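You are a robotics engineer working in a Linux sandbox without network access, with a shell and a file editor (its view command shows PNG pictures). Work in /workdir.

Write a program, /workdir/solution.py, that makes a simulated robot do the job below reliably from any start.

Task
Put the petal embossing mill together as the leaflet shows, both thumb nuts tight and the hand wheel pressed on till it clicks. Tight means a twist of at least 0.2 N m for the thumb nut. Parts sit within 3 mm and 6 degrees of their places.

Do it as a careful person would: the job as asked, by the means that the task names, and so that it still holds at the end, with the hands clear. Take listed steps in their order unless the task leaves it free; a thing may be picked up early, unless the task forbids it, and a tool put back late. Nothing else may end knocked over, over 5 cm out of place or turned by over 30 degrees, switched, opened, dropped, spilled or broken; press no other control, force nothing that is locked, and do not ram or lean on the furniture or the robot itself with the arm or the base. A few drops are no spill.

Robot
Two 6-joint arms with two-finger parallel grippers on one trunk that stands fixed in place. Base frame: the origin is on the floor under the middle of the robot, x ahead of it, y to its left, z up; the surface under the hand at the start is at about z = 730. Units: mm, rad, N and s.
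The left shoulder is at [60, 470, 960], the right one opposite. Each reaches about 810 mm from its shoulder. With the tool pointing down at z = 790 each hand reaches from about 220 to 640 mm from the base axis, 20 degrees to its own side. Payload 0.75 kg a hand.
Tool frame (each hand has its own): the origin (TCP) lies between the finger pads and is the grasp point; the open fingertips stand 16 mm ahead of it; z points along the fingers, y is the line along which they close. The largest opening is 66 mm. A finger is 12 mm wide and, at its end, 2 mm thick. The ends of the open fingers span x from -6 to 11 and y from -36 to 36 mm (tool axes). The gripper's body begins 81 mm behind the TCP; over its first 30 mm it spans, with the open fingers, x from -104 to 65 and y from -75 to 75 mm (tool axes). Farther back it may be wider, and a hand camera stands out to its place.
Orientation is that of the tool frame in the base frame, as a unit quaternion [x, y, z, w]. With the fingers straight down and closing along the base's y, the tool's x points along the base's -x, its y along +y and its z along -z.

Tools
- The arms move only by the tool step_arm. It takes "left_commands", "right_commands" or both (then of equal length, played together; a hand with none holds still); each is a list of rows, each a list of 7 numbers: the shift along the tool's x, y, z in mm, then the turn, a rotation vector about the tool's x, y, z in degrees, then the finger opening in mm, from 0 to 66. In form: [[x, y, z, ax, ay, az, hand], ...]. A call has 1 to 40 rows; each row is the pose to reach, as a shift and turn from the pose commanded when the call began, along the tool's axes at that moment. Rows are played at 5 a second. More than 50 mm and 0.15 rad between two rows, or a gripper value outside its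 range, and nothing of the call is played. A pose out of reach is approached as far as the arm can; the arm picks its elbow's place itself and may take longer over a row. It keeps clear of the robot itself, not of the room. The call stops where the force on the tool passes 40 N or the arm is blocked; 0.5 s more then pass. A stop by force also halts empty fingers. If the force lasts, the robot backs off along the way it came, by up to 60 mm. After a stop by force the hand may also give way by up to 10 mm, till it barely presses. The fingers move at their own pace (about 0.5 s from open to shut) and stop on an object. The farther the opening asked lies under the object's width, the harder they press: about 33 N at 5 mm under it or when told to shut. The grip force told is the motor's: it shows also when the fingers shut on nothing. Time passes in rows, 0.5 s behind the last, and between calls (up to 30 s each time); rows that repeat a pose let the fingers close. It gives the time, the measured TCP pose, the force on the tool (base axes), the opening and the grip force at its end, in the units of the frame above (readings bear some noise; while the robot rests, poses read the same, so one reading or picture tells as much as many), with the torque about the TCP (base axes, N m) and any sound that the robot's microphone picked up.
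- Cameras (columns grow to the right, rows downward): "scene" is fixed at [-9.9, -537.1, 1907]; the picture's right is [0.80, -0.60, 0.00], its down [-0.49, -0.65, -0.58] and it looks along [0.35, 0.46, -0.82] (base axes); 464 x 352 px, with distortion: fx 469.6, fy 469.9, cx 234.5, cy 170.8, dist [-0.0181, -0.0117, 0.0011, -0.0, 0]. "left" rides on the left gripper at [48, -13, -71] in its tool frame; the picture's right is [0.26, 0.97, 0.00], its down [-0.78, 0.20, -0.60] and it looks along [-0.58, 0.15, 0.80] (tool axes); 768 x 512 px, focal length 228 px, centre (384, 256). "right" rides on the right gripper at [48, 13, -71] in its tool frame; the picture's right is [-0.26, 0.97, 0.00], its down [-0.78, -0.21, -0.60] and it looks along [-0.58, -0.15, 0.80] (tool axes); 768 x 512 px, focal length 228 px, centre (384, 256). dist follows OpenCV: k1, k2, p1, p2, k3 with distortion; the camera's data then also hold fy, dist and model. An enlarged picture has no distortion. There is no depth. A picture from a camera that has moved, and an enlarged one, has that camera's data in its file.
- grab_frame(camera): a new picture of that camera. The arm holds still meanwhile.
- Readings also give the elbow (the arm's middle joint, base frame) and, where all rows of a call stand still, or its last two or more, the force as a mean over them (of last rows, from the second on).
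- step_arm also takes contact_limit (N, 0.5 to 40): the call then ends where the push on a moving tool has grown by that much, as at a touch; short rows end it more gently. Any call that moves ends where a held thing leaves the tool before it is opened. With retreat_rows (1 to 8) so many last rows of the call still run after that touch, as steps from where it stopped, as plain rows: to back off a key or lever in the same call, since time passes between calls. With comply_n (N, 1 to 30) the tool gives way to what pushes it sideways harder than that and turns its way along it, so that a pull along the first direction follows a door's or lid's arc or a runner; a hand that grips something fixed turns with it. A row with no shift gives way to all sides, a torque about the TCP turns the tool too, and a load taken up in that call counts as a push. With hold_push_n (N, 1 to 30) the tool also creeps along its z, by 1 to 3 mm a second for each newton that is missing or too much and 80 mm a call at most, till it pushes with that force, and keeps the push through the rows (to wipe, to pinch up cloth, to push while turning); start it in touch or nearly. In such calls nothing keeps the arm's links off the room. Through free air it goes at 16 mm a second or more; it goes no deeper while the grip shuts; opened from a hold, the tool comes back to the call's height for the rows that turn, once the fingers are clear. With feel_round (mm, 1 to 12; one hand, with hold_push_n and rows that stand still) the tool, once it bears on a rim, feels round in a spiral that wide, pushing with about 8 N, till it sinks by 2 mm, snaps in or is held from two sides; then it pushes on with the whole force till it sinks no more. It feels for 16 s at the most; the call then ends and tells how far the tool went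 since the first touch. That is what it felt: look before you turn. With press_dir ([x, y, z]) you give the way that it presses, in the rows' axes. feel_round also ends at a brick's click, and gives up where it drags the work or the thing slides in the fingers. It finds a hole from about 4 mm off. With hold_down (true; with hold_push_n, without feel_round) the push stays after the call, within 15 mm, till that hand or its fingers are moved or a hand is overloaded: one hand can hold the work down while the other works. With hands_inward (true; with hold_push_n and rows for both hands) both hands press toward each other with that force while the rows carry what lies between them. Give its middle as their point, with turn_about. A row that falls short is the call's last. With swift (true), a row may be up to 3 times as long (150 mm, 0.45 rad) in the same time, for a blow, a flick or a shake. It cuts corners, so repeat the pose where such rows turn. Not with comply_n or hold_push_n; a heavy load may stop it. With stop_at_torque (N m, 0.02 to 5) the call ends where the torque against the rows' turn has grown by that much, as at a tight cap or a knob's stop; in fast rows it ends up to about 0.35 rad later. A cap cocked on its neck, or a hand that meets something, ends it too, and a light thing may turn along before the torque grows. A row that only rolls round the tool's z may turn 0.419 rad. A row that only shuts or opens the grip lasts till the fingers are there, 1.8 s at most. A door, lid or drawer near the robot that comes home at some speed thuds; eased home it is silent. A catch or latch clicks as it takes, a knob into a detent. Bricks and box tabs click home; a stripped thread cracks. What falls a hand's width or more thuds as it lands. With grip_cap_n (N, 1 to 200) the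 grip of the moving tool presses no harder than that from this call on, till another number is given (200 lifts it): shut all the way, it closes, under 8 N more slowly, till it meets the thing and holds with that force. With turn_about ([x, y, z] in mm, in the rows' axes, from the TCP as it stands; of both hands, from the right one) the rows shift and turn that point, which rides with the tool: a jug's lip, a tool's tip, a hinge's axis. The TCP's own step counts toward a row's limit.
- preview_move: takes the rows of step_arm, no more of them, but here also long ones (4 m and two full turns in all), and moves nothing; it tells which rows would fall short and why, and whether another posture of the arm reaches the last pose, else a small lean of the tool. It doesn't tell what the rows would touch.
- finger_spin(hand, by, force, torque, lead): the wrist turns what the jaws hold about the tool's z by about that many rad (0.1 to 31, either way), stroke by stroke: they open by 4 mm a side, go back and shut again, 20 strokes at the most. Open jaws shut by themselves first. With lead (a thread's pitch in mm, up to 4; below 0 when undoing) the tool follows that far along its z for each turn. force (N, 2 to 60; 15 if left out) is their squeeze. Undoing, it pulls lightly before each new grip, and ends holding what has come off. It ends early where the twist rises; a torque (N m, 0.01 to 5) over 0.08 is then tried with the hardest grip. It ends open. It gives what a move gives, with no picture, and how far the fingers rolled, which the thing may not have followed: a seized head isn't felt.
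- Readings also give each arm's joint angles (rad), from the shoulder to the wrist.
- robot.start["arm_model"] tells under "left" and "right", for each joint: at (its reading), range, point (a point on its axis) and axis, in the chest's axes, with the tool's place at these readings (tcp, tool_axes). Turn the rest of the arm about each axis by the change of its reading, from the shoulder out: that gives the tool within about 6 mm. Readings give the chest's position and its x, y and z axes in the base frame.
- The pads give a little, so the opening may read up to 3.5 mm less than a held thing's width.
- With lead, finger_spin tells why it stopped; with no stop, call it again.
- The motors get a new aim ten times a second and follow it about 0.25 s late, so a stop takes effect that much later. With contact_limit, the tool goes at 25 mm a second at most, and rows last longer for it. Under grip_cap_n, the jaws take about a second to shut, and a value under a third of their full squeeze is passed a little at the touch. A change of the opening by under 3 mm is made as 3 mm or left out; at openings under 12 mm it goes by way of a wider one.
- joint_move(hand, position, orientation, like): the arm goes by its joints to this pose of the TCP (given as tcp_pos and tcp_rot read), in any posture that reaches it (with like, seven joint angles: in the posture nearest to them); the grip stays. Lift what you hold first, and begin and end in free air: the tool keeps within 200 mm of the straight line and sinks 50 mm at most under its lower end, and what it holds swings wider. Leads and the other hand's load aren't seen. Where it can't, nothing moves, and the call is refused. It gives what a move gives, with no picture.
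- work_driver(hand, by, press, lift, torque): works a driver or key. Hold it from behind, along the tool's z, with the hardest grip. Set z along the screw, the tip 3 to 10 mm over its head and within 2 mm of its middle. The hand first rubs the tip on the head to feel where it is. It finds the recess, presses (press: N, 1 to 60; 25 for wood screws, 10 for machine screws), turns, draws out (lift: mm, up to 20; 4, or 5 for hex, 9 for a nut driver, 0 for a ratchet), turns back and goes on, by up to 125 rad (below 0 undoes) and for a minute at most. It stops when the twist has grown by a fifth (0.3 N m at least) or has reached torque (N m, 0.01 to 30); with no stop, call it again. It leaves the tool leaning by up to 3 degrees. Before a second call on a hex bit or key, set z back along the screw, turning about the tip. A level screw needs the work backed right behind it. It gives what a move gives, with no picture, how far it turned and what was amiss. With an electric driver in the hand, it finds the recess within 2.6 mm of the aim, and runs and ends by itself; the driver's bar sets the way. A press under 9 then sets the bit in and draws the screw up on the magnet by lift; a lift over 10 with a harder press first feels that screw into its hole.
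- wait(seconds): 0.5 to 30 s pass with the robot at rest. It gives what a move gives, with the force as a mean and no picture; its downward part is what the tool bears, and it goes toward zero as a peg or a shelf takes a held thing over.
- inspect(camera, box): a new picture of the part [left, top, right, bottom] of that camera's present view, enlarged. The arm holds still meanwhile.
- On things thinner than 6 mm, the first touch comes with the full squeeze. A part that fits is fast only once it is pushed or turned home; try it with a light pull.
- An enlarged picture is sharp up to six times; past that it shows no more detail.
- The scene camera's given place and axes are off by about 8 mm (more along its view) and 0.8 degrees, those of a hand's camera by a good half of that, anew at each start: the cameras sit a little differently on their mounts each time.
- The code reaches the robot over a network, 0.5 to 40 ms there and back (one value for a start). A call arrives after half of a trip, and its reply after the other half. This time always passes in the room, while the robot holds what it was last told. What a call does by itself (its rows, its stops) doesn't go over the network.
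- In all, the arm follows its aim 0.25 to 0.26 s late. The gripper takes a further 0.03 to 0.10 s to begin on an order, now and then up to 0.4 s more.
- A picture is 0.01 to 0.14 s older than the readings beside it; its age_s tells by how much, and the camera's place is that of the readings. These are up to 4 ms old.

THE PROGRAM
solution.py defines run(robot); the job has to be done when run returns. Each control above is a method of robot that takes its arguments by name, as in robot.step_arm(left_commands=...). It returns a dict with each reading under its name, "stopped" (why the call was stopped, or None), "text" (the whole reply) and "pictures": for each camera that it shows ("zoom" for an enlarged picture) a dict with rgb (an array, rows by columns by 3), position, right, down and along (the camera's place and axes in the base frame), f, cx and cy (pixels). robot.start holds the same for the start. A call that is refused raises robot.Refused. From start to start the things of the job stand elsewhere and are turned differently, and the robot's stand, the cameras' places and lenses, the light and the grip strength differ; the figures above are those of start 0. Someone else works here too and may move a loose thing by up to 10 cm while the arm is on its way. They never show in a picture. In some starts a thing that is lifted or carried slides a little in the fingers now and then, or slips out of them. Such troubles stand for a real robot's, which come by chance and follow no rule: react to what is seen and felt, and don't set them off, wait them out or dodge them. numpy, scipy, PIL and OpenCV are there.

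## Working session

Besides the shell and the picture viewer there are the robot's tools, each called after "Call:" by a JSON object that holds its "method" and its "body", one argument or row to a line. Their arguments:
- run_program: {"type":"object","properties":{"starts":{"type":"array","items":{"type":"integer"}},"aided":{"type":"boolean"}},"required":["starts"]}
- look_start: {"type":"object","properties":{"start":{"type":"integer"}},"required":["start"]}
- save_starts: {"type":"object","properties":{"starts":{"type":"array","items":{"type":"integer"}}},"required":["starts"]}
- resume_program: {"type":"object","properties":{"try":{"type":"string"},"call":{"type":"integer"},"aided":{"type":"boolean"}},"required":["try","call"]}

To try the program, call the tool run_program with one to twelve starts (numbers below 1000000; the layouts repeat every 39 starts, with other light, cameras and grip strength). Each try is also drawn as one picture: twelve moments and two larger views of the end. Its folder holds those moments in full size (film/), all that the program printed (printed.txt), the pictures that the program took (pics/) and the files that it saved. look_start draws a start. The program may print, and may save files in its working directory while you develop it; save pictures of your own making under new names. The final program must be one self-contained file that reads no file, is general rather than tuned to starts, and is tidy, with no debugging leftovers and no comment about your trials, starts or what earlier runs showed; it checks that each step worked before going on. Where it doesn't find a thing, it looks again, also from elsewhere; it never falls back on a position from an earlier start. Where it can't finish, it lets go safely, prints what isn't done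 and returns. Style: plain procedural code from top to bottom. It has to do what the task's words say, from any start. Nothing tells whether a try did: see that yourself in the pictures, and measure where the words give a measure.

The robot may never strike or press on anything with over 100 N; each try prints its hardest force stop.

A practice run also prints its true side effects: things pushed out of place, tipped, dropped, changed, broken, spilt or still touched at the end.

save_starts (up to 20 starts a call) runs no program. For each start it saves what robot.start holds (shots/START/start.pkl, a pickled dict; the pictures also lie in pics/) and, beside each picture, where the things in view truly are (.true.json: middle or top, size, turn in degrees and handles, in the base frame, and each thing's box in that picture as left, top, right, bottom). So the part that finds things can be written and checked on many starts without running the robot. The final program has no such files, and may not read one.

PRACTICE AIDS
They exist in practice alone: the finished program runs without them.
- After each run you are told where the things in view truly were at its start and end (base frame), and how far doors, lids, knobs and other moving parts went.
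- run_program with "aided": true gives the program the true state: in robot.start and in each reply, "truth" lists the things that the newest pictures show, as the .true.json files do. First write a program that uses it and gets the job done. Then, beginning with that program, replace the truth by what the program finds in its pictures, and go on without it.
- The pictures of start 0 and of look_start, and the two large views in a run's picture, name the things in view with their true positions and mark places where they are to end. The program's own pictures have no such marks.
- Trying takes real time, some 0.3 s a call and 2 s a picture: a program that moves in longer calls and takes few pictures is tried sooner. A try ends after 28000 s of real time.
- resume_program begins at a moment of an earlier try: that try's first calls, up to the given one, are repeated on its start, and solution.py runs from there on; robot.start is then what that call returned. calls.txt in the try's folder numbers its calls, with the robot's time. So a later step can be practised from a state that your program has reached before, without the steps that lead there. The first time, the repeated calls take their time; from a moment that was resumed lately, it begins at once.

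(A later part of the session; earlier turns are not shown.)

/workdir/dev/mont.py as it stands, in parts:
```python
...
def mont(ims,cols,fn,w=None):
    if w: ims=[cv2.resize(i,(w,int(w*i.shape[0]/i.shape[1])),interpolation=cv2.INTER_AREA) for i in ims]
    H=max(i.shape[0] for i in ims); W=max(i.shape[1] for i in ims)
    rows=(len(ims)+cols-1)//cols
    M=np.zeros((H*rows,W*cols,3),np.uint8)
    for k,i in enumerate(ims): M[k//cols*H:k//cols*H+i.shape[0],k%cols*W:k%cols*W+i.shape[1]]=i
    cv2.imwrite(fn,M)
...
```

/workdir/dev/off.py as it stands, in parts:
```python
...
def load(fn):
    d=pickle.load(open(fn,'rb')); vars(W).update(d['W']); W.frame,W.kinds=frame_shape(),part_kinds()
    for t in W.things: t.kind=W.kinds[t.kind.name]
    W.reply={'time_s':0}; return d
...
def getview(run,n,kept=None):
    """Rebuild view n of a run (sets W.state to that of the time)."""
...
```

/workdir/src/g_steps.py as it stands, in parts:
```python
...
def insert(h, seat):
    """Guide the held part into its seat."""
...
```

```bash
cd /workdir && cat src/f_plan.py src/c_vision.py src/y_debug.py src/z_test2.py; cat dev/lg.sh dev/cp.py build.sh
```

```text
# ---------------------------------------------------------------- choosing grasps

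HANDS = list(SIDE)
BACK_OFF, RELAY_COST, SHOULDER_LOAD = 50.0, 3.0, 12.6


def subset(found, i):
    return Record(**{key: value[i] for key, value in vars(found).items()})


def options(kind, sites, rise, grasps=None, hands=HANDS):
    """All ways in which an arm can hold the part at one of the sites, back off from it and move it by rise."""
    G, widths, costs = (kind.grasps, kind.widths, kind.costs) if grasps is None else grasps
    local = kind.same[:, None] @ G
    site, same, grasp = np.nonzero(np.einsum('ni,sgi->nsg', sites[:, 2, :3], local[..., :3, 2]) < -0.25)
    up = np.einsum('ni,nij->nj', sites[site, 2], local[same, grasp])
    floor = np.minimum(carry(sites, kind.model.skin)[..., 2].min(1), W.board[2, 3])[site]
    body = (up[:, :3] @ np.vstack(BODY).T).min(1) - 6
    tips = (up[:, :3] @ np.vstack([FINGER[0], FINGER[0] * [1, -1, 1]]).T).min(1) - np.abs(up[:, 1]) * (widths[grasp] / 2 + 4)
    i = np.flatnonzero(up[:, 3] + np.minimum(body, tips) > floor + 0.5)
    site, same, grasp = site[i], same[i], grasp[i]
    T, columns = sites[site] @ local[same, grasp], []
    for h in hands:
        q = joints_for(h, T)
        i = np.flatnonzero(in_reach(q))
        cost = strain(q[i]) + 0.6 * np.arccos(np.clip(-T[i, 2, 2], -1, 1)) ** 2 + costs[grasp[i]] / 2
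        load = weight_torques(h, q[i], kind.mass)[:, 1]
        cost += np.where(load < SHOULDER_LOAD, 0.8 * np.maximum(load - SHOULDER_LOAD + 1.5, 0) ** 2, np.inf)
        for U in (T[i] @ shift(-BACK_OFF * Z), shift(rise) @ T[i]):
            there = joints_for(h, U)
            cost += np.where(np.abs(there - q[i]).max(1) < 0.8, 0.3 * strain(there), np.inf)
        i, cost = i[np.isfinite(cost)], cost[np.isfinite(cost)]
        columns.append((np.full(len(i), HANDS.index(h)), site[i], same[i], grasp[i], widths[grasp[i]], T[i], cost))
    return Record(**dict(zip(('hand', 'site', 'same', 'grasp', 'width', 'T', 'cost'), map(np.concatenate, zip(*columns)))))


def crowding(found, rise, play, shapes):
    """The cost of how near the hand comes to things in each option, its fingers opened by play."""
    room, leaflet = np.full((2, len(found.cost)), 25.0)
    moves = [(0, 0, play), (0, 0.4, 0), (0.35, 0, play), (0, 1, 0), (1, 0, play)]
    for hand, width in set(zip(found.hand, found.width)):
        for back, part, wider in moves:
            i = np.flatnonzero((found.hand == hand) & (found.width == width) & (room > 0.5))
            for i in np.array_split(i, len(i) // 300 + 1) if len(i) else []:
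                h, opening = HANDS[hand], min(width + wider, WIDE_OPEN)
                q = joints_for(h, shift(part * rise) @ found.T[i] @ shift(-back * BACK_OFF * Z))
                room[i] = np.minimum(room[i], hand_room(h, q, opening, shapes))
                if back == part == 0:
                    leaflet[i] = hand_room(h, q, opening, W.leaflet)
    return np.where(room > 0.5, 2 * np.maximum(1 - room / 7, 0) ** 2, np.inf) + 0.15 * np.maximum(8 - leaflet, 0)


def cheapest(found, onward, rise, play, shapes, most=900):
    """The option with the least cost, counting what follows it and how near it comes to things. None if there is none."""
    total, best = found.cost + onward, None
    order = np.argsort(total)[:min(most, np.isfinite(total).sum())]
    for k in range(0, len(order), 45):
        i = order[k:k + 45]
        if best and best.cost < total[i[0]] + 0.15:
            break
        checked = total[i] + crowding(subset(found, i), rise, play, shapes)
        if checked.min() < (best.cost if best else np.inf):
            best = subset(found, i[np.argmin(checked)])
            best.cost, best.h = checked.min(), HANDS[best.hand]
    return best


def least(index, values, size):
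    result = np.full(size, np.inf)
    np.minimum.at(result, index, values)
    return result


def seat_options(kind, seat, grasps=None, hands=HANDS):
    """The ways to hold the part in its seat that leave room for the hand."""
    rise = -kind.way * (kind.entry + 20)
    found = options(kind, (frame_pose() @ seat)[None], frame_pose()[:3, :3] @ rise, grasps, hands)
    found.cost += crowding(found, frame_pose()[:3, :3] @ rise, 7, W.fixed + mill_shapes())
    return subset(found, np.isfinite(found.cost))


def free_spots(thing):
    """Places on the board where a part can be laid down."""
    grid = carry(W.board, [[x, y, 12] for x in (-125, -75, -20, 40, 110) for y in np.linspace(-360, 360, 13)])
    room = clearance(grid[:, None], 0, W.holders + mill_shapes() + loose_shapes(thing), 200) - thing.kind.model.radius
    liking, spots = np.minimum(room, 75) - 0.12 * np.linalg.norm(grid[:, :2] - [380, 0], axis=1) - 1000 * (room < 22), []
    while len(spots) < 8 and liking.max() > -500:
        spots.append(grid[np.argmax(liking)] - 12 * Z)
        liking -= 30 * (np.linalg.norm(grid - spots[-1], axis=1) < 130) + 1000 * (np.linalg.norm(grid - spots[-1], axis=1) < 20)
    return np.array(spots).reshape(-1, 3)


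def with_relays(thing, value):
    """Extend the cost of each hand's grasps by ways that lay the part down and take it anew.

    Also gives the places for that, each with the cost from there on.
    """
    kind = thing.kind
    rests = kind.rests[:kind.steady]
    sites = (shift(free_spots(thing))[:, None, None] @ turns_about(Z, 12)[:, None] @ rests).reshape(-1, 4, 4)
    found = options(kind, sites, 30 * Z)
    extra = RELAY_COST + 0.7 * (np.arange(len(sites)) % len(rests) > 0)
    for _ in range(2):
        onward, taken = extra + least(found.site, found.cost + value[found.hand, found.grasp], len(sites)), value
        value = np.minimum(value, least((found.hand, found.grasp), found.cost + onward[found.site], value.shape))
    return value, Record(sites=sites, onward=onward, extra=extra, value=taken)


def best_pick(thing, T, value):
    found = options(thing.kind, T[None], 30 * Z)
    return cheapest(found, value[found.hand, found.grasp], 30 * Z, 12, obstacles(thing))


def seat_value(kind, seat):
    found = seat_options(kind, seat)
    return least((found.hand, found.grasp), found.cost, (2, len(kind.grasps)))


def plan_pick(thing, seat):
    """The grasp that leads to the seat with the least trouble."""
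    value = seat_value(thing.kind, seat)
    choice = best_pick(thing, thing.T, value)
    log('direct', thing.kind.name, choice and (choice.h, choice.cost), 'seat', value.min(1)) #D
    if choice is None or choice.cost > value.min() + RELAY_COST + 1.5:
        choice = best_pick(thing, thing.T, with_relays(thing, value)[0])
    if choice is None:
        raise Trouble(f'there is no way to take the {thing.kind.name}')
    log('pick plan', choice.h, choice.cost, 'width', choice.width, 'tool z', choice.T[:3, 2], 'x', choice.T[:3, 0], 'q', joints_for(choice.h, choice.T)) #D
    return choice


def present_grasp(h):
    arm = W.arms[h]
    return inv(arm.grip)[None], np.array([arm.width]), np.zeros(1)


def plan_relay(h, seat):
    """Where to lay the held part down so that a better grasp is to be had. Without a seat, anywhere."""
    thing = W.arms[h].held
    value = np.zeros((2, len(thing.kind.grasps))) if seat is None else seat_value(thing.kind, seat)
    relays, best = with_relays(thing, value)[1], None
    found = options(thing.kind, shift(3 * Z) @ relays.sites, 30 * Z, present_grasp(h), [h])
    for _ in range(10):
        choice = cheapest(found, relays.onward[found.site], 30 * Z, 9, obstacles(thing))
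        if choice is None or (best and best.cost < choice.cost + 0.3):
            break
        then = best_pick(thing, relays.sites[choice.site], relays.value)
        choice.cost += relays.extra[choice.site] + (then.cost if then else 50) - relays.onward[choice.site]
        relays.onward[choice.site] = np.inf
        best = choice if best is None or choice.cost < best.cost else best
    if best is None:
        raise Trouble(f'there is no place to lay the {thing.kind.name} down')
    log('relay plan', best.cost, relays.sites[best.site][:3, 3], 'up', relays.sites[best.site][2, :3]) #D
    return best


def plan_strokes(kind, seat):
    """The easiest wide stroke round a stud: the hand, its pose on the nut at the start, and the angle."""
    found, n = seat_options(kind, seat), len(kind.same)
    lean = np.arccos(np.clip(-found.T[:, 2, 2], -1, 1))
    cost = least((found.hand, found.grasp, found.same), found.cost + lean, (2, len(kind.grasps), n))
    steps = np.arange(3, n // 2 + 1)
    total = np.array([np.max([np.roll(cost, k, 2) for k in range(s + 1)], 0) + 9 / s for s in steps])
    for i in np.argsort(total, axis=None)[:np.isfinite(total).sum()]:
        s, hand, grasp, same = np.unravel_index(i, total.shape)
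        hold, angle = frame_pose() @ seat @ kind.same[same] @ kind.grasps[grasp], -2 * np.pi * steps[s] / n
        centre = (frame_pose() @ seat)[:3, 3]
        q = joints_for(HANDS[hand], arc(hold, centre, angle))
        if np.abs(np.diff(q, axis=0)).max() < 0.25:
            log('strokes', HANDS[hand], total.ravel()[i], 'angle', angle / DEG, 'tool z', hold[:3, 2], 'x', hold[:3, 0], 'q', q[0], q[len(q) // 2], q[-1]) #D
            return HANDS[hand], shift(-centre) @ hold, angle
    raise Trouble('there is no room to turn the thumb nut')


# ---------------------------------------------------------------- fitting shapes to pictures

def view(picture, camera):
    smooth = cv2.GaussianBlur(np.sqrt(picture['rgb'].astype(np.float32) + 8) * 16, (0, 0), 0.8)
    return Record(rgb=picture['rgb'], smooth=smooth, size=np.array(smooth.shape[1::-1]), f=picture['f'],
                  c=np.array([picture['cx'], picture['cy']]) - 0.5, camera=camera, eye=camera[:3, 3], maps={})


def project(V, points):
    x = (points - V.eye) @ V.camera[:3, :3]
    return V.f * x[:, :2] / np.maximum(x[:, 2:], 1) + V.c, x


def on_plane(V, pixels, z):
    """Where the rays through pixels meet a level plane."""
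    rays = np.c_[(np.reshape(pixels, (-1, 2)) - V.c) / V.f, np.ones(np.size(pixels) // 2)] @ V.camera[:3, :3].T
    return V.eye + rays * (z - V.eye[2]) / np.minimum(rays[:, 2:], -1e-3)


def hidden(model, T, eye, points, grow):
    """Which points a shape hides from the eye."""
    eye, points = carry(inv(T), [eye])[0], carry(inv(T), points)
    rays = unit(points - eye)
    near = np.flatnonzero(np.linalg.norm(np.cross(rays, model.centre - eye), axis=1) < model.radius + 3)
    normals, offsets = model.planes[:, :3], model.planes[:, 3] - grow
    a, b = points[near] @ normals.T + offsets, normals @ eye + offsets
    t = a / (a - b + 1e-9)
    enter = np.maximum.reduceat(np.where(a > 0, np.where(b > 0, 2, t), 0), model.first, axis=1)
    leave = np.minimum.reduceat(np.where((b > 0) & (a <= 0), t, 1), model.first, axis=1)
    result = np.zeros(len(points), bool)
    result[near] = (enter < leave).any(1)
    return result


def visible(V, model, T, others, most=1200):
    """The edge samples of a shape that should show in a view. others lists the (shape, pose) that may hide them."""
    to_eye = carry(inv(T), [V.eye])[0] - model.at
    a, b = (to_eye * model.n1).sum(1), (to_eye * model.n2).sum(1)
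    points = carry(T, model.at)
    pixels, x = project(V, points)
    i = np.flatnonzero(np.where(model.shallow, a * b < 0, np.maximum(a, b) > 0) & (x[:, 2] > 15)
                       & (pixels > 3).all(1) & (pixels < V.size - 4).all(1))
    i = i[::len(i) // most + 1]
    for other, U, grow in [(model, T, -0.05)] + [(m, U, 0.7) for m, U in others]:
        i = i[~hidden(other, U, V.eye, points[i], grow)]
    return i


def traces(V, model, T, i):
    """Edge samples in space and in the picture, with their normals and lengths there."""
    points = carry(T, model.at[i])
    pixels, x = project(V, points)
    along = project(V, points + 0.1 * model.tangent[i] @ T[:3, :3].T)[0] - pixels
    length = np.linalg.norm(along, axis=1) + 1e-9
    return points, x, pixels, along[:, ::-1] * [-1, 1] / length[:, None], 10 * length * model.length[i]


def edges_across(V, pixels, normals, reach):
    """Offsets and strengths of the picture's edges along each normal."""
    s = np.arange(-reach - 1, reach + 2)
    grids = [(pixels + k * normals[:, ::-1] * [1, -1])[:, None] + s[:, None] * normals[:, None] for k in (-1.5, 0, 1.5)]
    profile = sum(cv2.remap(V.smooth, g.astype(np.float32), None, cv2.INTER_LINEAR, borderMode=cv2.BORDER_REPLICATE) for g in grids) / 3
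    slope = np.linalg.norm(profile[:, 2:] - profile[:, :-2], axis=2) / 2
    before, here, after = slope[:, :-2], slope[:, 1:-1], slope[:, 2:]
    peak = (here >= before) & (here > after)
    where = s[2:-2] + np.where(peak, 0.5 * (before - after) / np.minimum(before - 2 * here + after, -1e-6), 0)
    return where, peak * here ** 2 / (here ** 2 + 16) * np.clip(here - 1, 0, 1)


def belief(T, shifts, turns, axes=np.eye(3)):
    """A pose with its uncertainty: mm and degrees along the given axes."""
    weights = [axes * np.broadcast_to(sd, 3) ** -2.0 @ axes.T for sd in (np.array(shifts, float), np.array(turns) * DEG)]
    return Record(T=T, weight=np.block([[weights[0], np.zeros((3, 3))], [np.zeros((3, 3)), weights[1]]]))


def refine(views, model, T, prior, others, widths=(6, 4, 2.5, 1.5, 1.2)):
    """Pull a shape's edges onto those of the pictures. The score is the share of edges found;
    the evidence also grows with their number.
    """
    for width in widths:
        centre, rows = carry(T, [model.centre])[0], []
        for V in views:
            i = visible(V, model, T, others)
            if len(i) > 5:
                points, x, pixels, n, length = traces(V, model, T, i)
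                g = (V.f / x[:, 2:] * np.c_[n, -(n * x[:, :2]).sum(1) / x[:, 2]]) @ V.camera[:3, :3].T
                rows.append((np.c_[g, np.cross(points - centre, g)], length, *edges_across(V, pixels, n, int(3 * width + 2))))
        if not rows:
            return Record(T=T, score=0.0, evidence=0.0, weight=prior.weight)
        J, length, where, strength = map(np.concatenate, zip(*rows))
        drift, d = gap(prior.T @ shift(model.centre), T @ shift(model.centre)), np.zeros(6)
        for _ in range(6):
            match = strength * np.exp(-(where - (J @ d)[:, None]) ** 2 / (2 * width ** 2))
            total = match.sum(1)
            k = np.minimum(length, 8) / 8 * total / (total + 0.15) * 0.3 / width ** 2
            weight = J.T @ (k[:, None] * J) + prior.weight
            d = np.linalg.solve(weight, J.T @ (k * (match * where).sum(1) / (total + 1e-9)) - prior.weight @ drift)
        T = nudge(T, d, centre)
    return Record(T=T, score=match.max(1) @ length / length.sum(), evidence=(match.max(1) - 0.4) @ length, weight=weight)


def edge_maps(V, scale):
    """Edge strength for twelve directions, in a reduced picture."""
    if scale not in V.maps:
        small = cv2.resize(V.smooth, None, fx=1 / scale, fy=1 / scale, interpolation=cv2.INTER_AREA)
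        gx, gy = cv2.Sobel(small, -1, 1, 0) / 8, cv2.Sobel(small, -1, 0, 1) / 8
        xx, yy, xy = (gx * gx).sum(2), (gy * gy).sum(2), (gx * gy).sum(2)
        angle, strength = np.arctan2(2 * xy, xx - yy), (xx + yy) / (xx + yy + 25)
        maps = [strength * np.maximum(np.cos(angle - k * np.pi / 6), 0) ** 2 for k in range(12)]
        V.maps[scale] = np.array([np.pad(cv2.GaussianBlur(m, (0, 0), 0.9), 1) for m in maps], np.float32)
    return V.maps[scale]


def sweep(V, model, poses, reach, others, keep=3):
    """Slide each pose over the picture by up to reach mm; gives the poses that match best."""
    found, scale = [], None
    for T in poses:
        i = visible(V, model, T, others, 350)
        if len(i) < 12:
            continue
        points, x, pixels, n, length = traces(V, model, T, i)
        middle = x.mean(0)
        scale = scale or int(np.clip(round(max(reach, 6) * V.f / middle[2] / 11), 1, 8))
        maps, steps = edge_maps(V, scale), min(int(reach * V.f / middle[2] / scale) + 1, 20)
        s = np.arange(-steps, steps + 1)
        j = np.searchsorted(np.cumsum(length), np.linspace(0, length.sum(), 150, endpoint=False))
        direction = np.round(np.arctan2(n[j, 1], n[j, 0]) * 12 / np.pi).astype(int) % 12
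        u, v = np.round((pixels[j] + 0.5) / scale + 0.5).astype(int).T[:, :, None, None]
        votes = maps[direction[:, None, None], np.clip(v + s[:, None], 0, maps.shape[1] - 1),
                     np.clip(u + s, 0, maps.shape[2] - 1)].mean(0)
        for row, column in np.argwhere((votes == cv2.dilate(votes, np.ones((5, 5)))) & (votes > 0.88 * votes.max()))[:3]:
            ray = unit(middle / middle[2] + np.array([s[column], s[row], 0]) * scale / V.f)
            found.append((votes[row, column], shift(V.camera[:3, :3] @ (ray * np.linalg.norm(middle) - middle)) @ T))
    return [T for _, T in sorted(found, key=lambda f: -f[0])[:keep]]


def silhouette(V, shapes, grow=0):
    mask = np.zeros(V.size[::-1], np.uint8)
    for model, T in shapes:
        for P in model.pieces:
            pixels, x = project(V, carry(T, P))
            if (x[:, 2] > 1).sum() > 2 and x[:, 2].min() > -25:
                cv2.fillConvexPoly(mask, cv2.convexHull(np.clip(pixels, -9000, 9000).round().astype(np.int32)), 1)
    return (cv2.dilate(mask, np.ones((2 * grow + 1,) * 2)) if grow else mask) > 0


def chroma(rgb):
    light = np.log(cv2.GaussianBlur(rgb.astype(np.float32), (0, 0), 0.8) + 6)
    return np.dstack([light[..., 0] - light[..., 1], light[..., 2] - light[..., 1], light.max(2)])


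def board_tint(rgb, otherwise):
    tint = chroma(rgb)[::3, ::3]
    purple = (tint[..., 1] > 0.08) & (np.abs(tint[..., 0] - 0.15) < 0.25) & (tint[..., 2] > 4)
    return np.median(tint[purple], 0) if purple.mean() > 0.03 else otherwise


def colours(V):
    """Masks of the colours that matter, judged against the purple of the board."""
    if 'colours' not in V.maps:
        red, blue, light = np.moveaxis(chroma(V.rgb) - board_tint(V.rgb, V.tint), 2, 0)
        grey = (red + 0.2 * blue < -0.075) & (red > -0.3) & (blue < -0.16) & (blue > -0.55)
        gold = (red < 0.45) & ((blue < -1.02) | ((blue < -0.7) & (red < 0)))
        n, glare = cv2.connectedComponents(cv2.dilate((V.rgb.min(2) > 225).astype(np.uint8), np.ones((5, 5))))
        gold |= (glare > 0) & (np.bincount(glare[gold], minlength=n) > 2 * np.sqrt(np.bincount(glare.ravel(), minlength=n)))[glare]
        V.maps['colours'] = dict(
            teal=red < -0.35, red=(red > 0.45) & (blue > -0.9), gold=gold, pale=grey & (light > -0.45),
            dark=(light < -0.5) & (np.abs(red + 0.05) < 0.2) & (blue > -0.5) & (grey | (light < -0.8)),
            wood=(blue < -0.42) & (red > 0.03) & (red < 0.45) & ~gold, board=(blue > -0.13) & (np.abs(red) < 0.15) & (light > -0.8))
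    return V.maps['colours']


def coverage(V, model, T, names, others):
    """How much of a shape's outline has its colours, how much of a rim round it has them too, and how much is in view."""
    whole = silhouette(V, [(model, T)])
    depth = np.linalg.norm(carry(T, [model.centre])[0] - V.eye)
    probes = carry(T, model.centre + 0.9 * (model.skin[::len(model.skin) // 40 + 1] - model.centre))
    clear = ~silhouette(V, [(m, U) for m, U in others if hidden(m, U, V.eye, probes, 0).any()], 2)
    mask = np.any([colours(V)[n] for n in names], 0)
    rim = cv2.dilate(whole.astype(np.uint8), np.ones((2 * int(3 * V.f / depth) + 3,) * 2)).astype(bool) & ~whole & clear
    inside = whole & clear
    return mask[inside].sum() / (inside.sum() + 1), mask[rim].sum() / (rim.sum() + 1), inside.sum() / (whole.sum() + 1)


import pickle, time, os
LOG, SHOWN, KEPT, T0, VERBOSE = [], [], [], time.time(), 0
def log(*a, level=0):
    np.set_printoptions(precision=2, suppress=True, linewidth=200)
    s = ' '.join(f'{x:.2f}' if isinstance(x, (float, np.floating)) else str(x) for x in a)
    t = getattr(W, 'reply', {}).get('time_s', 0)
    with open('log.txt', 'a') as f: f.write(f'[{t:6.1f} {time.time()-T0:5.0f}] {s}\n')
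def keep(V):
    V.n = len(KEPT); KEPT.append(dict(n=V.n, hand=V.hand, q=V.q, f=V.f, c=V.c, opening=W.arms[V.hand].opening, state=W.state.copy(), tint=V.tint, t=W.reply.get('time_s')))
def show(V, model, T, others, text):
    im = (255 * (V.rgb[:, :, ::-1] / 255.) ** 0.75).astype(np.uint8).copy()
    for m, U, col in [(model, T, (0, 255, 255))] if not isinstance(model, list) else [(m, U, c) for (m, U), c in zip(model, [(0, 255, 255), (255, 0, 255), (0, 255, 0)])]:
        oth = [o for o in others if o[0] is not m or np.abs(o[1] - U).max() > 10]
        for p in project(V, carry(U, m.at[visible(V, m, U, oth, 700)]))[0]:
            cv2.circle(im, tuple(np.round(p * 16).astype(int)), 14, col, -1, cv2.LINE_AA, 4)
    cv2.putText(im, f'{len(SHOWN)} v{getattr(V,"n",-1)} {text}', (5, 28), 0, 0.9, (0, 0, 0), 5); cv2.putText(im, f'{len(SHOWN)} v{getattr(V,"n",-1)} {text}', (5, 28), 0, 0.9, (0, 255, 255), 2)
    cv2.imwrite(f'show_{len(SHOWN):03d}.jpg', im, [1, 80]); SHOWN.append(text); log(f'  show {len(SHOWN)-1} v{getattr(V,"n",-1)}', text)
def dump(name='state.pkl'):
    d = {k: v for k, v in vars(W).items() if k not in ('robot', 'reply')}
    pickle.dump(dict(W=d, kept=KEPT), open(name, 'wb'))
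DRIVES = []
def note_drive(h, learn):
    a = W.arms[h]
    DRIVES.append(dict(h=h, learn=learn, way=a.way.copy(), aim=a.aim, goal=a.goal, q=a.q.copy(), mass=a.held.kind.mass if a.held else 0, force=a.force, t=W.reply['time_s']))
def checkpoint(k):
    log('CHECKPOINT', k, 'time', W.reply['time_s'])
    dump(f'state_{k}.pkl'); pickle.dump(DRIVES, open('drives.pkl', 'wb'))
def restore(robot, fn):
    d = pickle.load(open(fn, 'rb'))['W']
    vars(W).update(d); W.robot, W.frame, W.kinds = robot, frame_shape(), part_kinds()
    for t in W.things: t.kind = W.kinds[t.kind.name]
    W.heard = ''
    take_in(robot.wait(seconds=0.5))
def resumed(robot):
    """Restores the checkpoint named in /workdir/dev/resume.txt if this is a resumed try; gives the next step."""
    if robot.start['time_s'] < 1: return None
    import glob, re
    for run in open('/workdir/dev/resume.txt').read().split():
        for m in re.finditer(r'CHECKPOINT (\d+) time ([\d.]+)', open(f'/workdir/runs/{run}/log.txt').read()):
            if abs(float(m[2]) - robot.start['time_s']) < 0.06:
                restore(robot, f'/workdir/runs/{run}/state_{m[1]}.pkl'); log('resumed', run, m[1])
                return int(m[1])
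    raise RuntimeError(f'no checkpoint at {robot.start["time_s"]}')
def truth_log(h):
    if 'truth' in W.robot.start:
        r = W.robot.inspect(camera=h, box=[234, 156, 534, 356])
        log('   truth', [(t['name'][:5], t['centre'], t.get('yaw'), t.get('tilt')) for t in r.get('truth', []) if t['name'] in ('thumb nut', 'mill frame', 'hand wheel', 'rubber roller') and t['centre'][2] > 780])
def hear(reply):
    odd = [l for l in reply.get('text', '').split('\n') if any(w in l.lower() for w in ('heard',))]
    if odd: log('SOUND', odd, repr(reply.get('heard')))


def run(robot):
    try:
        first = resumed(robot)
        if first is None:
            begin(robot)
            survey()
            take_in(robot.wait(seconds=0.5)); checkpoint(0)
        if first == 9: doubt_frame()
        for k, (name, place) in list(enumerate(SEATS))[first or 0:LAST]:
            log('=====', k, name)
            mount(name, shift(place))
            take_in(robot.wait(seconds=0.5)); checkpoint(k + 1)
        print('DONE')
    except Trouble as t:
        log('GAVE UP', t); print('GAVE UP', t)
    finally:
        dump(); pickle.dump(DRIVES, open('drives.pkl', 'wb'))
    clear_hands()
LAST = 11
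#!/bin/bash
grep "=====\|TROUBLE\|pushed\| seat \|stopped\|plan \|gripped\|bring\|GAVE\|SOUND\|strokes\|CHECKPOINT 0" /workdir/runs/$1/log.txt | grep -v "show\|direct" | sed -e 's/np.float64//g' -e 's/  */ /g' | cut -c1-${2:-170}
import sys,re
for run in sys.argv[1:]:
    calls=[l.split() for l in open(f'/workdir/runs/{run}/calls.txt') if l[0].isdigit()]
    for m in re.finditer(r'CHECKPOINT (\d+) time ([\d.]+)', open(f'/workdir/runs/{run}/log.txt').read()):
        print(run,'checkpoint',m[1],'call',[c[0] for c in calls if c[3]=='wait' and abs(float(c[1])-float(m[2]))<0.06])
    r=open('/workdir/dev/resume.txt').read().split()
    open('/workdir/dev/resume.txt','w').write(' '.join([run]+[x for x in r if x!=run]))
#!/bin/bash
# usage: build.sh z_file
cd /workdir/src; cat [a-h]_*.py y_debug.py $1 > ../solution.py; python -m py_compile ../solution.py && wc -l ../solution.py
```

```bash
cd /workdir && ls runs | tail -8; dev/lg.sh 026_start18 220 | tail -32; awk '/===== 2/,0' runs/026_start18/log.txt | sed -e 's/np.float64//g' -e 's/  */ /g' | cut -c1-200 | head -75
```

```text
024_start7
025_start7
026_start0
026_start1
026_start12
026_start18
026_start4
026_start9
[ 206.5 360] gripped 17.60 of 19.10 33.00
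[ 208.2 364] bring 0.45 tool z [ 0.13 0. -0.99] x [-0.99 -0. -0.13] q [ 0.67 0.76 1.17 -0.11 1.06 0.71]
[ 226.3 407] pushed bearing block of 53 left [ 0.61 0.15 -0.11] [-0.42 -0.42 -0.25]
[ 230.3 416] seat bearing block 0.69 [-0.52 -0.45 1.18] [0.64 0.23 0.59]
[ 231.8 417] ===== 2 bearing block
[ 231.8 418] pick plan right 7.45 width 28.20 tool z [ 0.15 0.59 -0.79] x [-0.19 -0.77 -0.61] q [ 0.65 0.99 1.12 0.71 0.59 -1.18]
[ 249.8 447] gripped 26.80 of 28.20 33.00
[ 251.5 455] relay plan 5.49 [348.1 140.66 739.18] up [-0. 0. 1.]
[ 267.5 490] pick plan left 2.11 width 19.10 tool z [ 0.53 -0.3 -0.79] x [-0.69 0.4 -0.61] q [ 0.99 0.48 2.21 -2.08 0.29 2.47]
[ 283.8 513] gripped 17.60 of 19.10 32.60
[ 286.1 519] bring 1.10 tool z [ 0.66 0.02 -0.75] x [-0.75 0. -0.66] q [ 0.98 0.91 1.06 -0.8 0.86 1.4 ]
[ 297.2 552] pushed bearing block of 53 left [ 0.98 0.91 -42.72] [-1.41 0.29 0.62]
[ 307.5 578] pushed bearing block of 53 left [ -0.1 0.87 -44.12] [-0.75 0.39 0.57]
[ 314.6 597] pushed bearing block of 53 left [ 1.17 0.91 -42.1 ] [-1.2 0.24 0.45]
[ 317.7 603] TROUBLE the bearing block does not go in
[ 318.7 604] bring 1.27 tool z [ 0.73 0.01 -0.68] x [-0.68 0.01 -0.73] q [ 1.01 0.9 1.14 -0.98 0.82 1.57]
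[ 326.7 626] pushed bearing block of 53 left [ 0.32 0.71 -44.32] [-0.76 0.48 0.4 ]
[ 333.5 645] pushed bearing block of 53 left [ -0.05 0.44 -43.89] [-0.14 0.82 0.45]
[ 341.9 668] pushed bearing block of 53 left [ 0.6 0.53 -42.72] [-0.95 0.01 0.06]
[ 345.0 674] TROUBLE the bearing block does not go in
[ 346.0 676] bring 1.32 tool z [ 0.73 0.01 -0.68] x [-0.68 0.01 -0.73] q [ 1.01 0.9 1.14 -0.98 0.82 1.57]
[ 354.5 701] pushed bearing block of 53 left [ 1.3 0.46 -35.61] [-0.95 -3.7 -0. ]
[ 362.3 722] pushed bearing block of 53 left [ 0.78 0.59 -35.56] [-1.15 -3.74 -0.06]
[ 369.2 740] pushed bearing block of 53 left [ 0.68 0.67 -43.64] [-0.65 0.44 0.23]
[ 372.3 746] TROUBLE the bearing block does not go in
[ 373.3 747] bring 1.32 tool z [ 0.73 0.01 -0.68] x [-0.68 0.01 -0.73] q [ 1.01 0.9 1.14 -0.98 0.82 1.56]
[ 386.3 779] pushed bearing block of 53 left [ 0.9 0.92 -43.1 ] [-0.89 -0.03 0.58]
[ 394.7 800] pushed bearing block of 53 left [ 0.83 1.04 -43.42] [-0.72 -0.16 0.36]
[ 404.7 823] pushed bearing block of 53 left [ 0.77 0.61 -43.21] [-0.46 0.28 0.73]
[ 407.8 828] TROUBLE the bearing block does not go in
[ 407.8 828] GAVE UP the bearing block does not go in
[ 407.8 829] relay plan 3.75 [347.83 200.66 739.18] up [-0. 0. 1.]
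[ 231.8 417] ===== 2 bearing block
[ 231.8 418] direct bearing block None seat [1.06 1.53]
[ 231.8 418] pick plan right 7.45 width 28.20 tool z [ 0.15 0.59 -0.79] x [-0.19 -0.77 -0.61] q [ 0.65 0.99 1.12 0.71 0.59 -1.18]
[ 240.3 431] show 48 v56 again 0.76 0.76
[ 240.3 431] settle [661, 234] [(0.75), (0.54)]
[ 240.3 431] seen again [-0.13 -0.7 0.87] [-0.32 0.15 -0.05]
[ 242.1 435] show 49 v57 again 0.84 0.84
[ 242.1 435] settle [1086, 299] [(0.71), (0.5)]
[ 242.1 435] seen again [ 0.11 0.01 -0. ] [0. 0.02 0.11]
[ 244.0 438] arrive [1.11 1.86 1.91] [ 0.07 -0.37 0.23]
[ 245.6 441] arrive [-0.97 -0.28 -0.93] [-0.08 0.12 -0.09]
[ 247.2 443] arrive [0.66 0.34 0.53] [-0.02 0.06 -0.17]
[ 247.9 444] advance [ 0.88 3.52 -4.78] miss [-1.31 -0.46 0.25] [-0.09 0.04 -0.03] force [-17. -12.9 5.3]
[ 248.7 445] advance [ 0.88 3.52 -4.78] miss [ 0.03 -0.32 0.61] [-0.04 -0.09 -0.08] force [-17.1 -13.2 6.2]
[ 249.8 447] gripped 26.80 of 28.20 33.00
[ 251.5 453] show 50 v58 grip 0.81
[ 251.5 453] grip 0.81 [-0.11 -0.13 -0.24] [-0.12 0.18 -0.32] opening 27.00
[ 251.5 455] relay plan 5.49 [348.1 140.66 739.18] up [-0. 0. 1.]
[ 259.0 476] show 51 v60 grip 0.79
[ 259.0 476] grip 0.79 [0.03 0. 0.05] [-0.01 -0.01 -0.02] opening 27.00
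[ 262.7 483] arrive [ 0.39 -0.71 -0.62] [ 0. 0.12 -0.05]
[ 263.4 484] advance [-0. -0. -4.67] miss [ 0.16 -1.34 -2.36] [-0.2 0.33 -0.21] force [ -3.6 -10.6 5.2]
[ 267.5 490] direct bearing block ('left', (2.107429120973494)) seat [1.06 1.53]
[ 267.5 490] pick plan left 2.11 width 19.10 tool z [ 0.53 -0.3 -0.79] x [-0.69 0.4 -0.61] q [ 0.99 0.48 2.21 -2.08 0.29 2.47]
[ 276.9 502] show 52 v61 again 0.76 0.76
[ 276.9 502] settle [704, 491] [(0.72), (0.65)]
[ 276.9 502] seen again [ 1.98 0.81 -7.46] [-0.79 -0.39 -0.28]
[ 279.2 506] show 53 v62 again 0.71 0.71
[ 279.2 506] settle [985, 661] [(0.61), (0.56)]
[ 279.2 506] seen again [-1.45 0.8 0.82] [0.49 0.5 0.4 ]
[ 281.1 508] arrive [-0.58 0.76 -0.15] [-0.18 0.24 0.16]
[ 281.9 509] advance [ 3.19 -1.82 -4.75] miss [-0.36 -0.03 0.69] [-0.23 0.24 0.16] force [-5.6 7.1 7.9]
[ 282.6 510] advance [ 3.19 -1.82 -4.75] miss [-0.39 -0.1 0.58] [-0.19 0.19 0.12] force [-5.9 6.8 7.5]
[ 283.8 513] gripped 17.60 of 19.10 32.60
[ 286.1 519] show 54 v63 grip 0.60
[ 286.1 519] grip 0.60 [-1.51 0.06 0.68] [ 0.39 3.34 -0.24] opening 17.60
[ 286.1 519] bring 1.10 tool z [ 0.66 0.02 -0.75] x [-0.75 0. -0.66] q [ 0.98 0.91 1.06 -0.8 0.86 1.4 ]
[ 290.0 530] show 55 v65 frame 0.67
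[ 290.0 530] frame left 0.67 [-0.66 -0.09 -0.55] [-0.03 0.15 0.12] 1.74
[ 290.0 530] frame seen True
[ 290.0 530] show 56 v64 grip 0.61
[ 290.0 530] grip 0.61 [0.9 0.16 1.67] [-0.12 5.81 -0.89] opening 17.60
[ 290.0 530] show 57 v64 aim
[ 292.3 534] arrive [-0.57 0.65 -2.07] [ 0.12 0.26 -0.26]
[ 292.3 538] show 58 v67 frame 0.69
[ 292.3 538] frame left 0.69 [ 0.05 0.29 -0.51] [0.03 0.1 0.07] 0.93
[ 292.3 538] frame seen True
[ 292.3 538] show 59 v66 grip 0.62
[ 292.3 538] grip 0.62 [ 0.22 -0.02 -0.12] [ 0.38 0.01 -0.36] opening 17.60
[ 292.3 538] show 60 v66 aim
[ 294.2 542] arrive [ 0.27 -0.13 0.04] [0.04 0.04 0.12]
[ 294.9 543] advance [ 0. 0. -2.5] miss [ 0.35 -0.71 0.57] [0.05 0.05 0.04] force [ 2. -2.7 5.2]
[ 295.7 545] advance [ 0. 0. -2.5] miss [ 1.35 -0.16 1.09] [-0.08 -0.1 0.09] force [-3.1 5.5 4.7]
[ 296.4 547] advance [ 0. 0. -5.67] miss [ 1.01 0.76 -1.25] [-0.11 0.12 0.26] force [-3.5 3.6 6.3]
[ 297.2 549] advance [ 0. 0. -5.67] miss [ 1.21 1.16 -6.31] [-0.57 0.51 0.49] force [-16.8 21.6 10.9]
[ 297.2 552] show 61 v69 frame 0.75
[ 297.2 552] frame left 0.75 [ 0.29 -0.17 -0.07] [-0.11 0.09 0.02] 0.77
[ 297.2 552] frame seen True
[ 297.2 552] show 62 v68 grip 0.66
[ 297.2 552] grip 0.66 [-0.34 0.12 0.31] [-0.4 0.22 0.67] opening 17.60
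[ 297.2 552] show 63 v68 aim
[ 297.2 552] pushed bearing block of 53 left [ 0.98 0.91 -42.72] [-1.41 0.29 0.62]
[ 299.3 559] show 64 v71 frame 0.70
[ 299.3 559] frame left 0.70 [-0.01 0.27 0.35] [0. 0.09 0.09] 0.84
[ 299.3 559] frame seen True
[ 299.3 559] show 65 v70 grip 0.64
[ 299.3 559] grip 0.64 [ 0.48 -0.13 -0.51] [-0.01 -0.27 -0.63] opening 17.60
[ 299.3 559] show 66 v70 aim
[ 301.4 563] arrive [-0.42 0.37 -0.01] [-0.1 0.1 -0.11]
[ 303.0 566] arrive [ 0.25 -0.82 0.19] [-0.07 -0.04 0.18]
[ 304.6 569] arrive [-0.26 0.01 0.11] [ 0.07 0.13 -0.22]
[ 305.3 570] advance [ 0. 0. -2.5] miss [ 0.08 -0.18 -0.36] [-0.2 0.16 -0.08] force [ 2.3 -3.4 4.6]
[ 306.1 572] advance [ 0. 0. -2.5] miss [ 0.93 -0.11 0.53] [-0.2 0.02 -0.19] force [ 1.2 -2.6 4.5]
[ 306.8 574] advance [ 0. 0. -5.67] miss [ 0.66 1.06 -2.14] [-0.19 0.32 0.12] force [-0.6 -2.1 5.9]
[ 307.5 576] advance [ 0. 0. -5.67] miss [ 0.44 1.13 -7.29] [-0.29 0.66 0.2 ] force [-1.9 -0.8 11.1]
```

```bash
cd /workdir && cat dev/mont.py | head -30; python - <<'E'
import cv2,numpy as np
ims=[cv2.imread(f'runs/026_start18/show_{n:03d}.jpg') for n in (52,53,54,57,60,63)]
ims=[cv2.resize(i,(768,512)) for i in ims]
cv2.imwrite('/tmp/m.jpg',np.vstack([np.hstack(ims[0:2]),np.hstack(ims[2:4]),np.hstack(ims[4:6])]))
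E
```

```text
import cv2,numpy as np
def mont(ims,cols,fn,w=None):
    if w: ims=[cv2.resize(i,(w,int(w*i.shape[0]/i.shape[1])),interpolation=cv2.INTER_AREA) for i in ims]
    H=max(i.shape[0] for i in ims); W=max(i.shape[1] for i in ims)
    rows=(len(ims)+cols-1)//cols
    M=np.zeros((H*rows,W*cols,3),np.uint8)
    for k,i in enumerate(ims): M[k//cols*H:k//cols*H+i.shape[0],k%cols*W:k%cols*W+i.shape[1]]=i
    cv2.imwrite(fn,M)
def bgr(p,tag=None,g=0.75):
    im=(255*(p['rgb'][:,:,::-1]/255.)**g).astype(np.uint8).copy()
    if tag: cv2.putText(im,tag,(5,20),0,0.6,(0,255,255),1,cv2.LINE_AA)
    return im
def plots(panels,fn,cols=3,w=440,h=300):
    ims=[]
    for title,curves in panels:
        im=np.full((h,w,3),255,np.uint8)
        xs=np.concatenate([np.asarray(c[0],float) for c in curves]); ys=np.concatenate([np.asarray(c[1],float) for c in curves])
        x0,x1,y0,y1=xs.min(),xs.max()+1e-9,ys.min(),ys.max()+1e-9
        f=lambda x,y:(int(45+(x-x0)/(x1-x0)*(w-55)),int(h-22-(y-y0)/(y1-y0)*(h-45)))
        for k in range(5):
            x=x0+(x1-x0)*k/4; y=y0+(y1-y0)*k/4
            cv2.line(im,f(x,y0),f(x,y1),(225,225,225)); cv2.line(im,f(x0,y),f(x1,y),(225,225,225))
            cv2.putText(im,f'{x:.3g}',(f(x,y0)[0]-18,h-6),0,0.38,(0,0,0),1,cv2.LINE_AA); cv2.putText(im,f'{y:.3g}',(1,f(x0,y)[1]+4),0,0.38,(0,0,0),1,cv2.LINE_AA)
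        for c,col in zip(curves,[(200,0,0),(0,0,220),(0,150,0),(0,140,220),(150,0,150),(100,100,100)]*3):
            P=[f(x,y) for x,y in zip(c[0],c[1])]
            if len(c)<3: cv2.polylines(im,[np.array(P)],False,col,1,cv2.LINE_AA)
            for p in P: cv2.circle(im,p,2,col,-1)
        cv2.putText(im,title,(50,15),0,0.5,(0,0,0),1,cv2.LINE_AA); ims.append(im)
    mont(ims,cols,fn)
```

View /tmp/m.jpg

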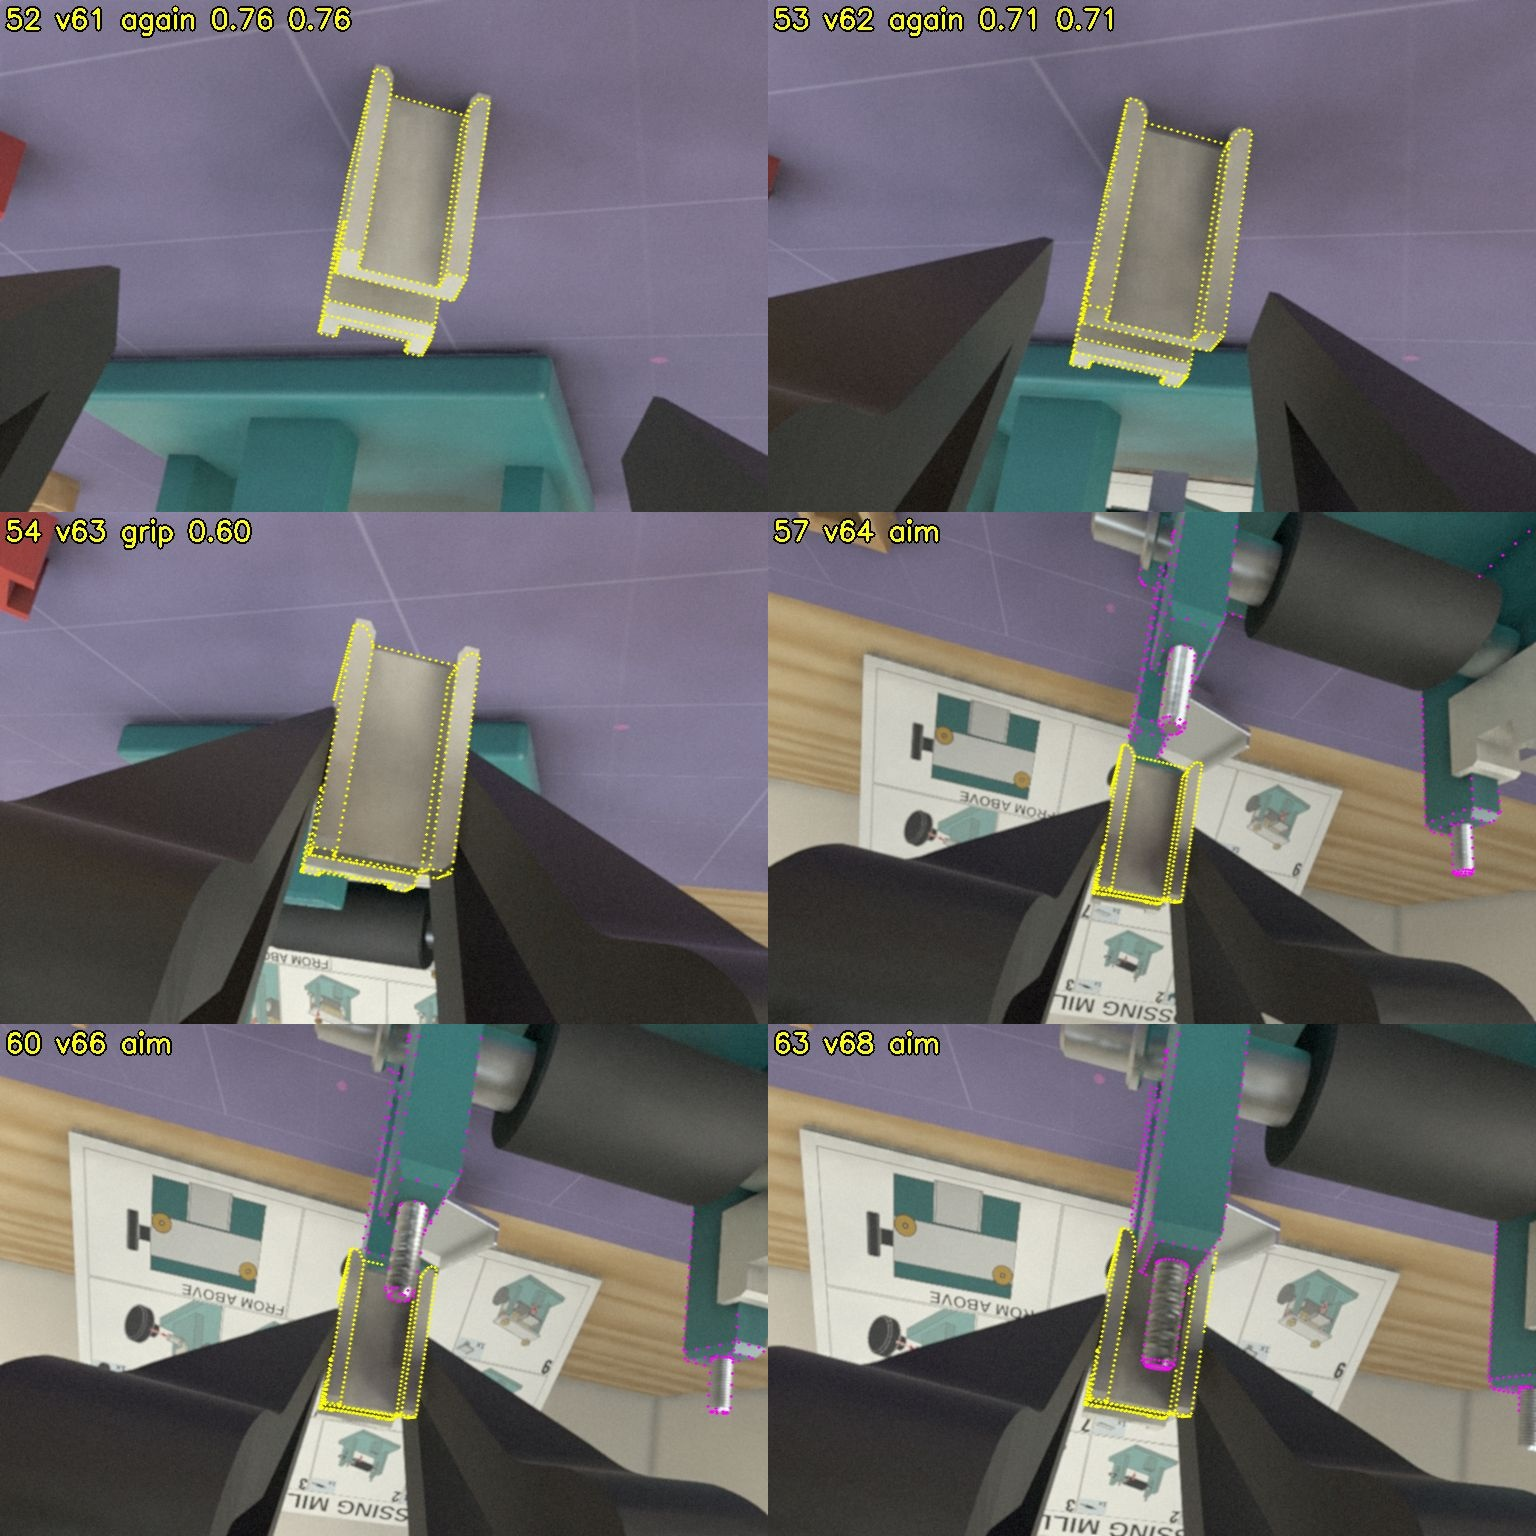

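```bash
cd /workdir && cat dev/off.py; ls runs/026_start18/pics | head -5; ls runs/026_start18/pics | wc -l
```

```text
import sys,time,pickle,os; sys.path[:0]=['/workdir','/workdir/dev']
import numpy as np, solution as S
from solution import *
np.set_printoptions(precision=2,suppress=True,linewidth=200)
def load(fn):
    d=pickle.load(open(fn,'rb')); vars(W).update(d['W']); W.frame,W.kinds=frame_shape(),part_kinds()
    for t in W.things: t.kind=W.kinds[t.kind.name]
    W.reply={'time_s':0}; return d
S.log=lambda *a,**k: print(*[f'{x:.2f}' if isinstance(x,float) else x for x in a])
import glob,json
S.show=lambda *a,**k: None
OFFS={}
def getview(run,n,kept=None):
    """Rebuild view n of a run (sets W.state to that of the time)."""
    kept=kept or pickle.load(open(f'/workdir/runs/{run}/state.pkl','rb'))['kept']
    fs=[f for f in sorted(glob.glob(f'/workdir/runs/{run}/pics/*.png'),key=lambda f:int(os.path.basename(f).split('_')[0])) if not os.path.basename(f).startswith('000')]
    k=kept[n]
    if run not in OFFS:
        F=[json.load(open(f[:-3]+'json'))['f'] for f in fs]
        OFFS[run]=max(range(-6,7),key=lambda o:sum(0<=i-o<len(F) and abs(F[i-o]-kk['f'])<1 for i,kk in enumerate(kept)))
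    off=OFFS[run]
    f=fs[n-off] if n>=off else f'/workdir/runs/{run}/pics/000_{k["hand"]}.png'
    j=json.load(open(f[:-3]+'json')); assert abs(j['f']-k['f'])<1,(f,j['f'],k['f'])
    j['rgb']=cv2.imread(f)[:,:,::-1].copy()
    V=view(j,np.eye(4)); V.hand,V.tint,V.q,V.gripper,V.n=k['hand'],k['tint'],k['q'],gripper(k['opening'],1),n
    W.state=k['state'].copy(); return place_view(V)
def overlay(V,items,others=(),g=0.75):
    im=(255*(V.rgb[:,:,::-1]/255.)**g).astype(np.uint8).copy()
    for (m,U),col in zip(items,[(0,255,255),(255,0,255),(0,255,0),(0,0,255),(255,255,0)]*3):
        oth=list(others)+[o for o in items if o[1] is not U]
        for p in project(V,carry(U,m.at[visible(V,m,U,oth,900)]))[0]: cv2.circle(im,tuple(np.round(p*16).astype(int)),12,col,-1,cv2.LINE_AA,4)
    return im
000_left.json
000_left.png
000_right.json
000_right.png
000_scene.json
246
```

```bash
cd /workdir && cat > /tmp/a.py <<'E'
import sys; sys.path.insert(0,'/workdir/dev')
from off import *
from mont import *
run='026_start18'
d=load(f'runs/{run}/state.pkl')
ims=[]
for n in (61,63,64,68):
    V=getview(run,n,d['kept']); print(n,V.size,V.f)
    im=(255*(V.rgb[:,:,::-1]/255.)**0.8).astype(np.uint8)
    c={61:(410,200),63:(395,240),64:(380,310),68:(390,300)}[n]; s=V.size[0]/768
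    x0,y0=int((c[0]-130)*s),int(max(c[1]-165,0)*s)
    ims.append(cv2.resize(im[y0:y0+int(330*s),x0:x0+int(260*s)],(650,825),interpolation=cv2.INTER_CUBIC))
mont(ims,2,'/tmp/m.jpg')
E
python /tmp/a.py
```

```text
61 [768 512] 809.5
63 [768 512] 574.2
64 [768 512] 357.6
68 [768 512] 428.6
```

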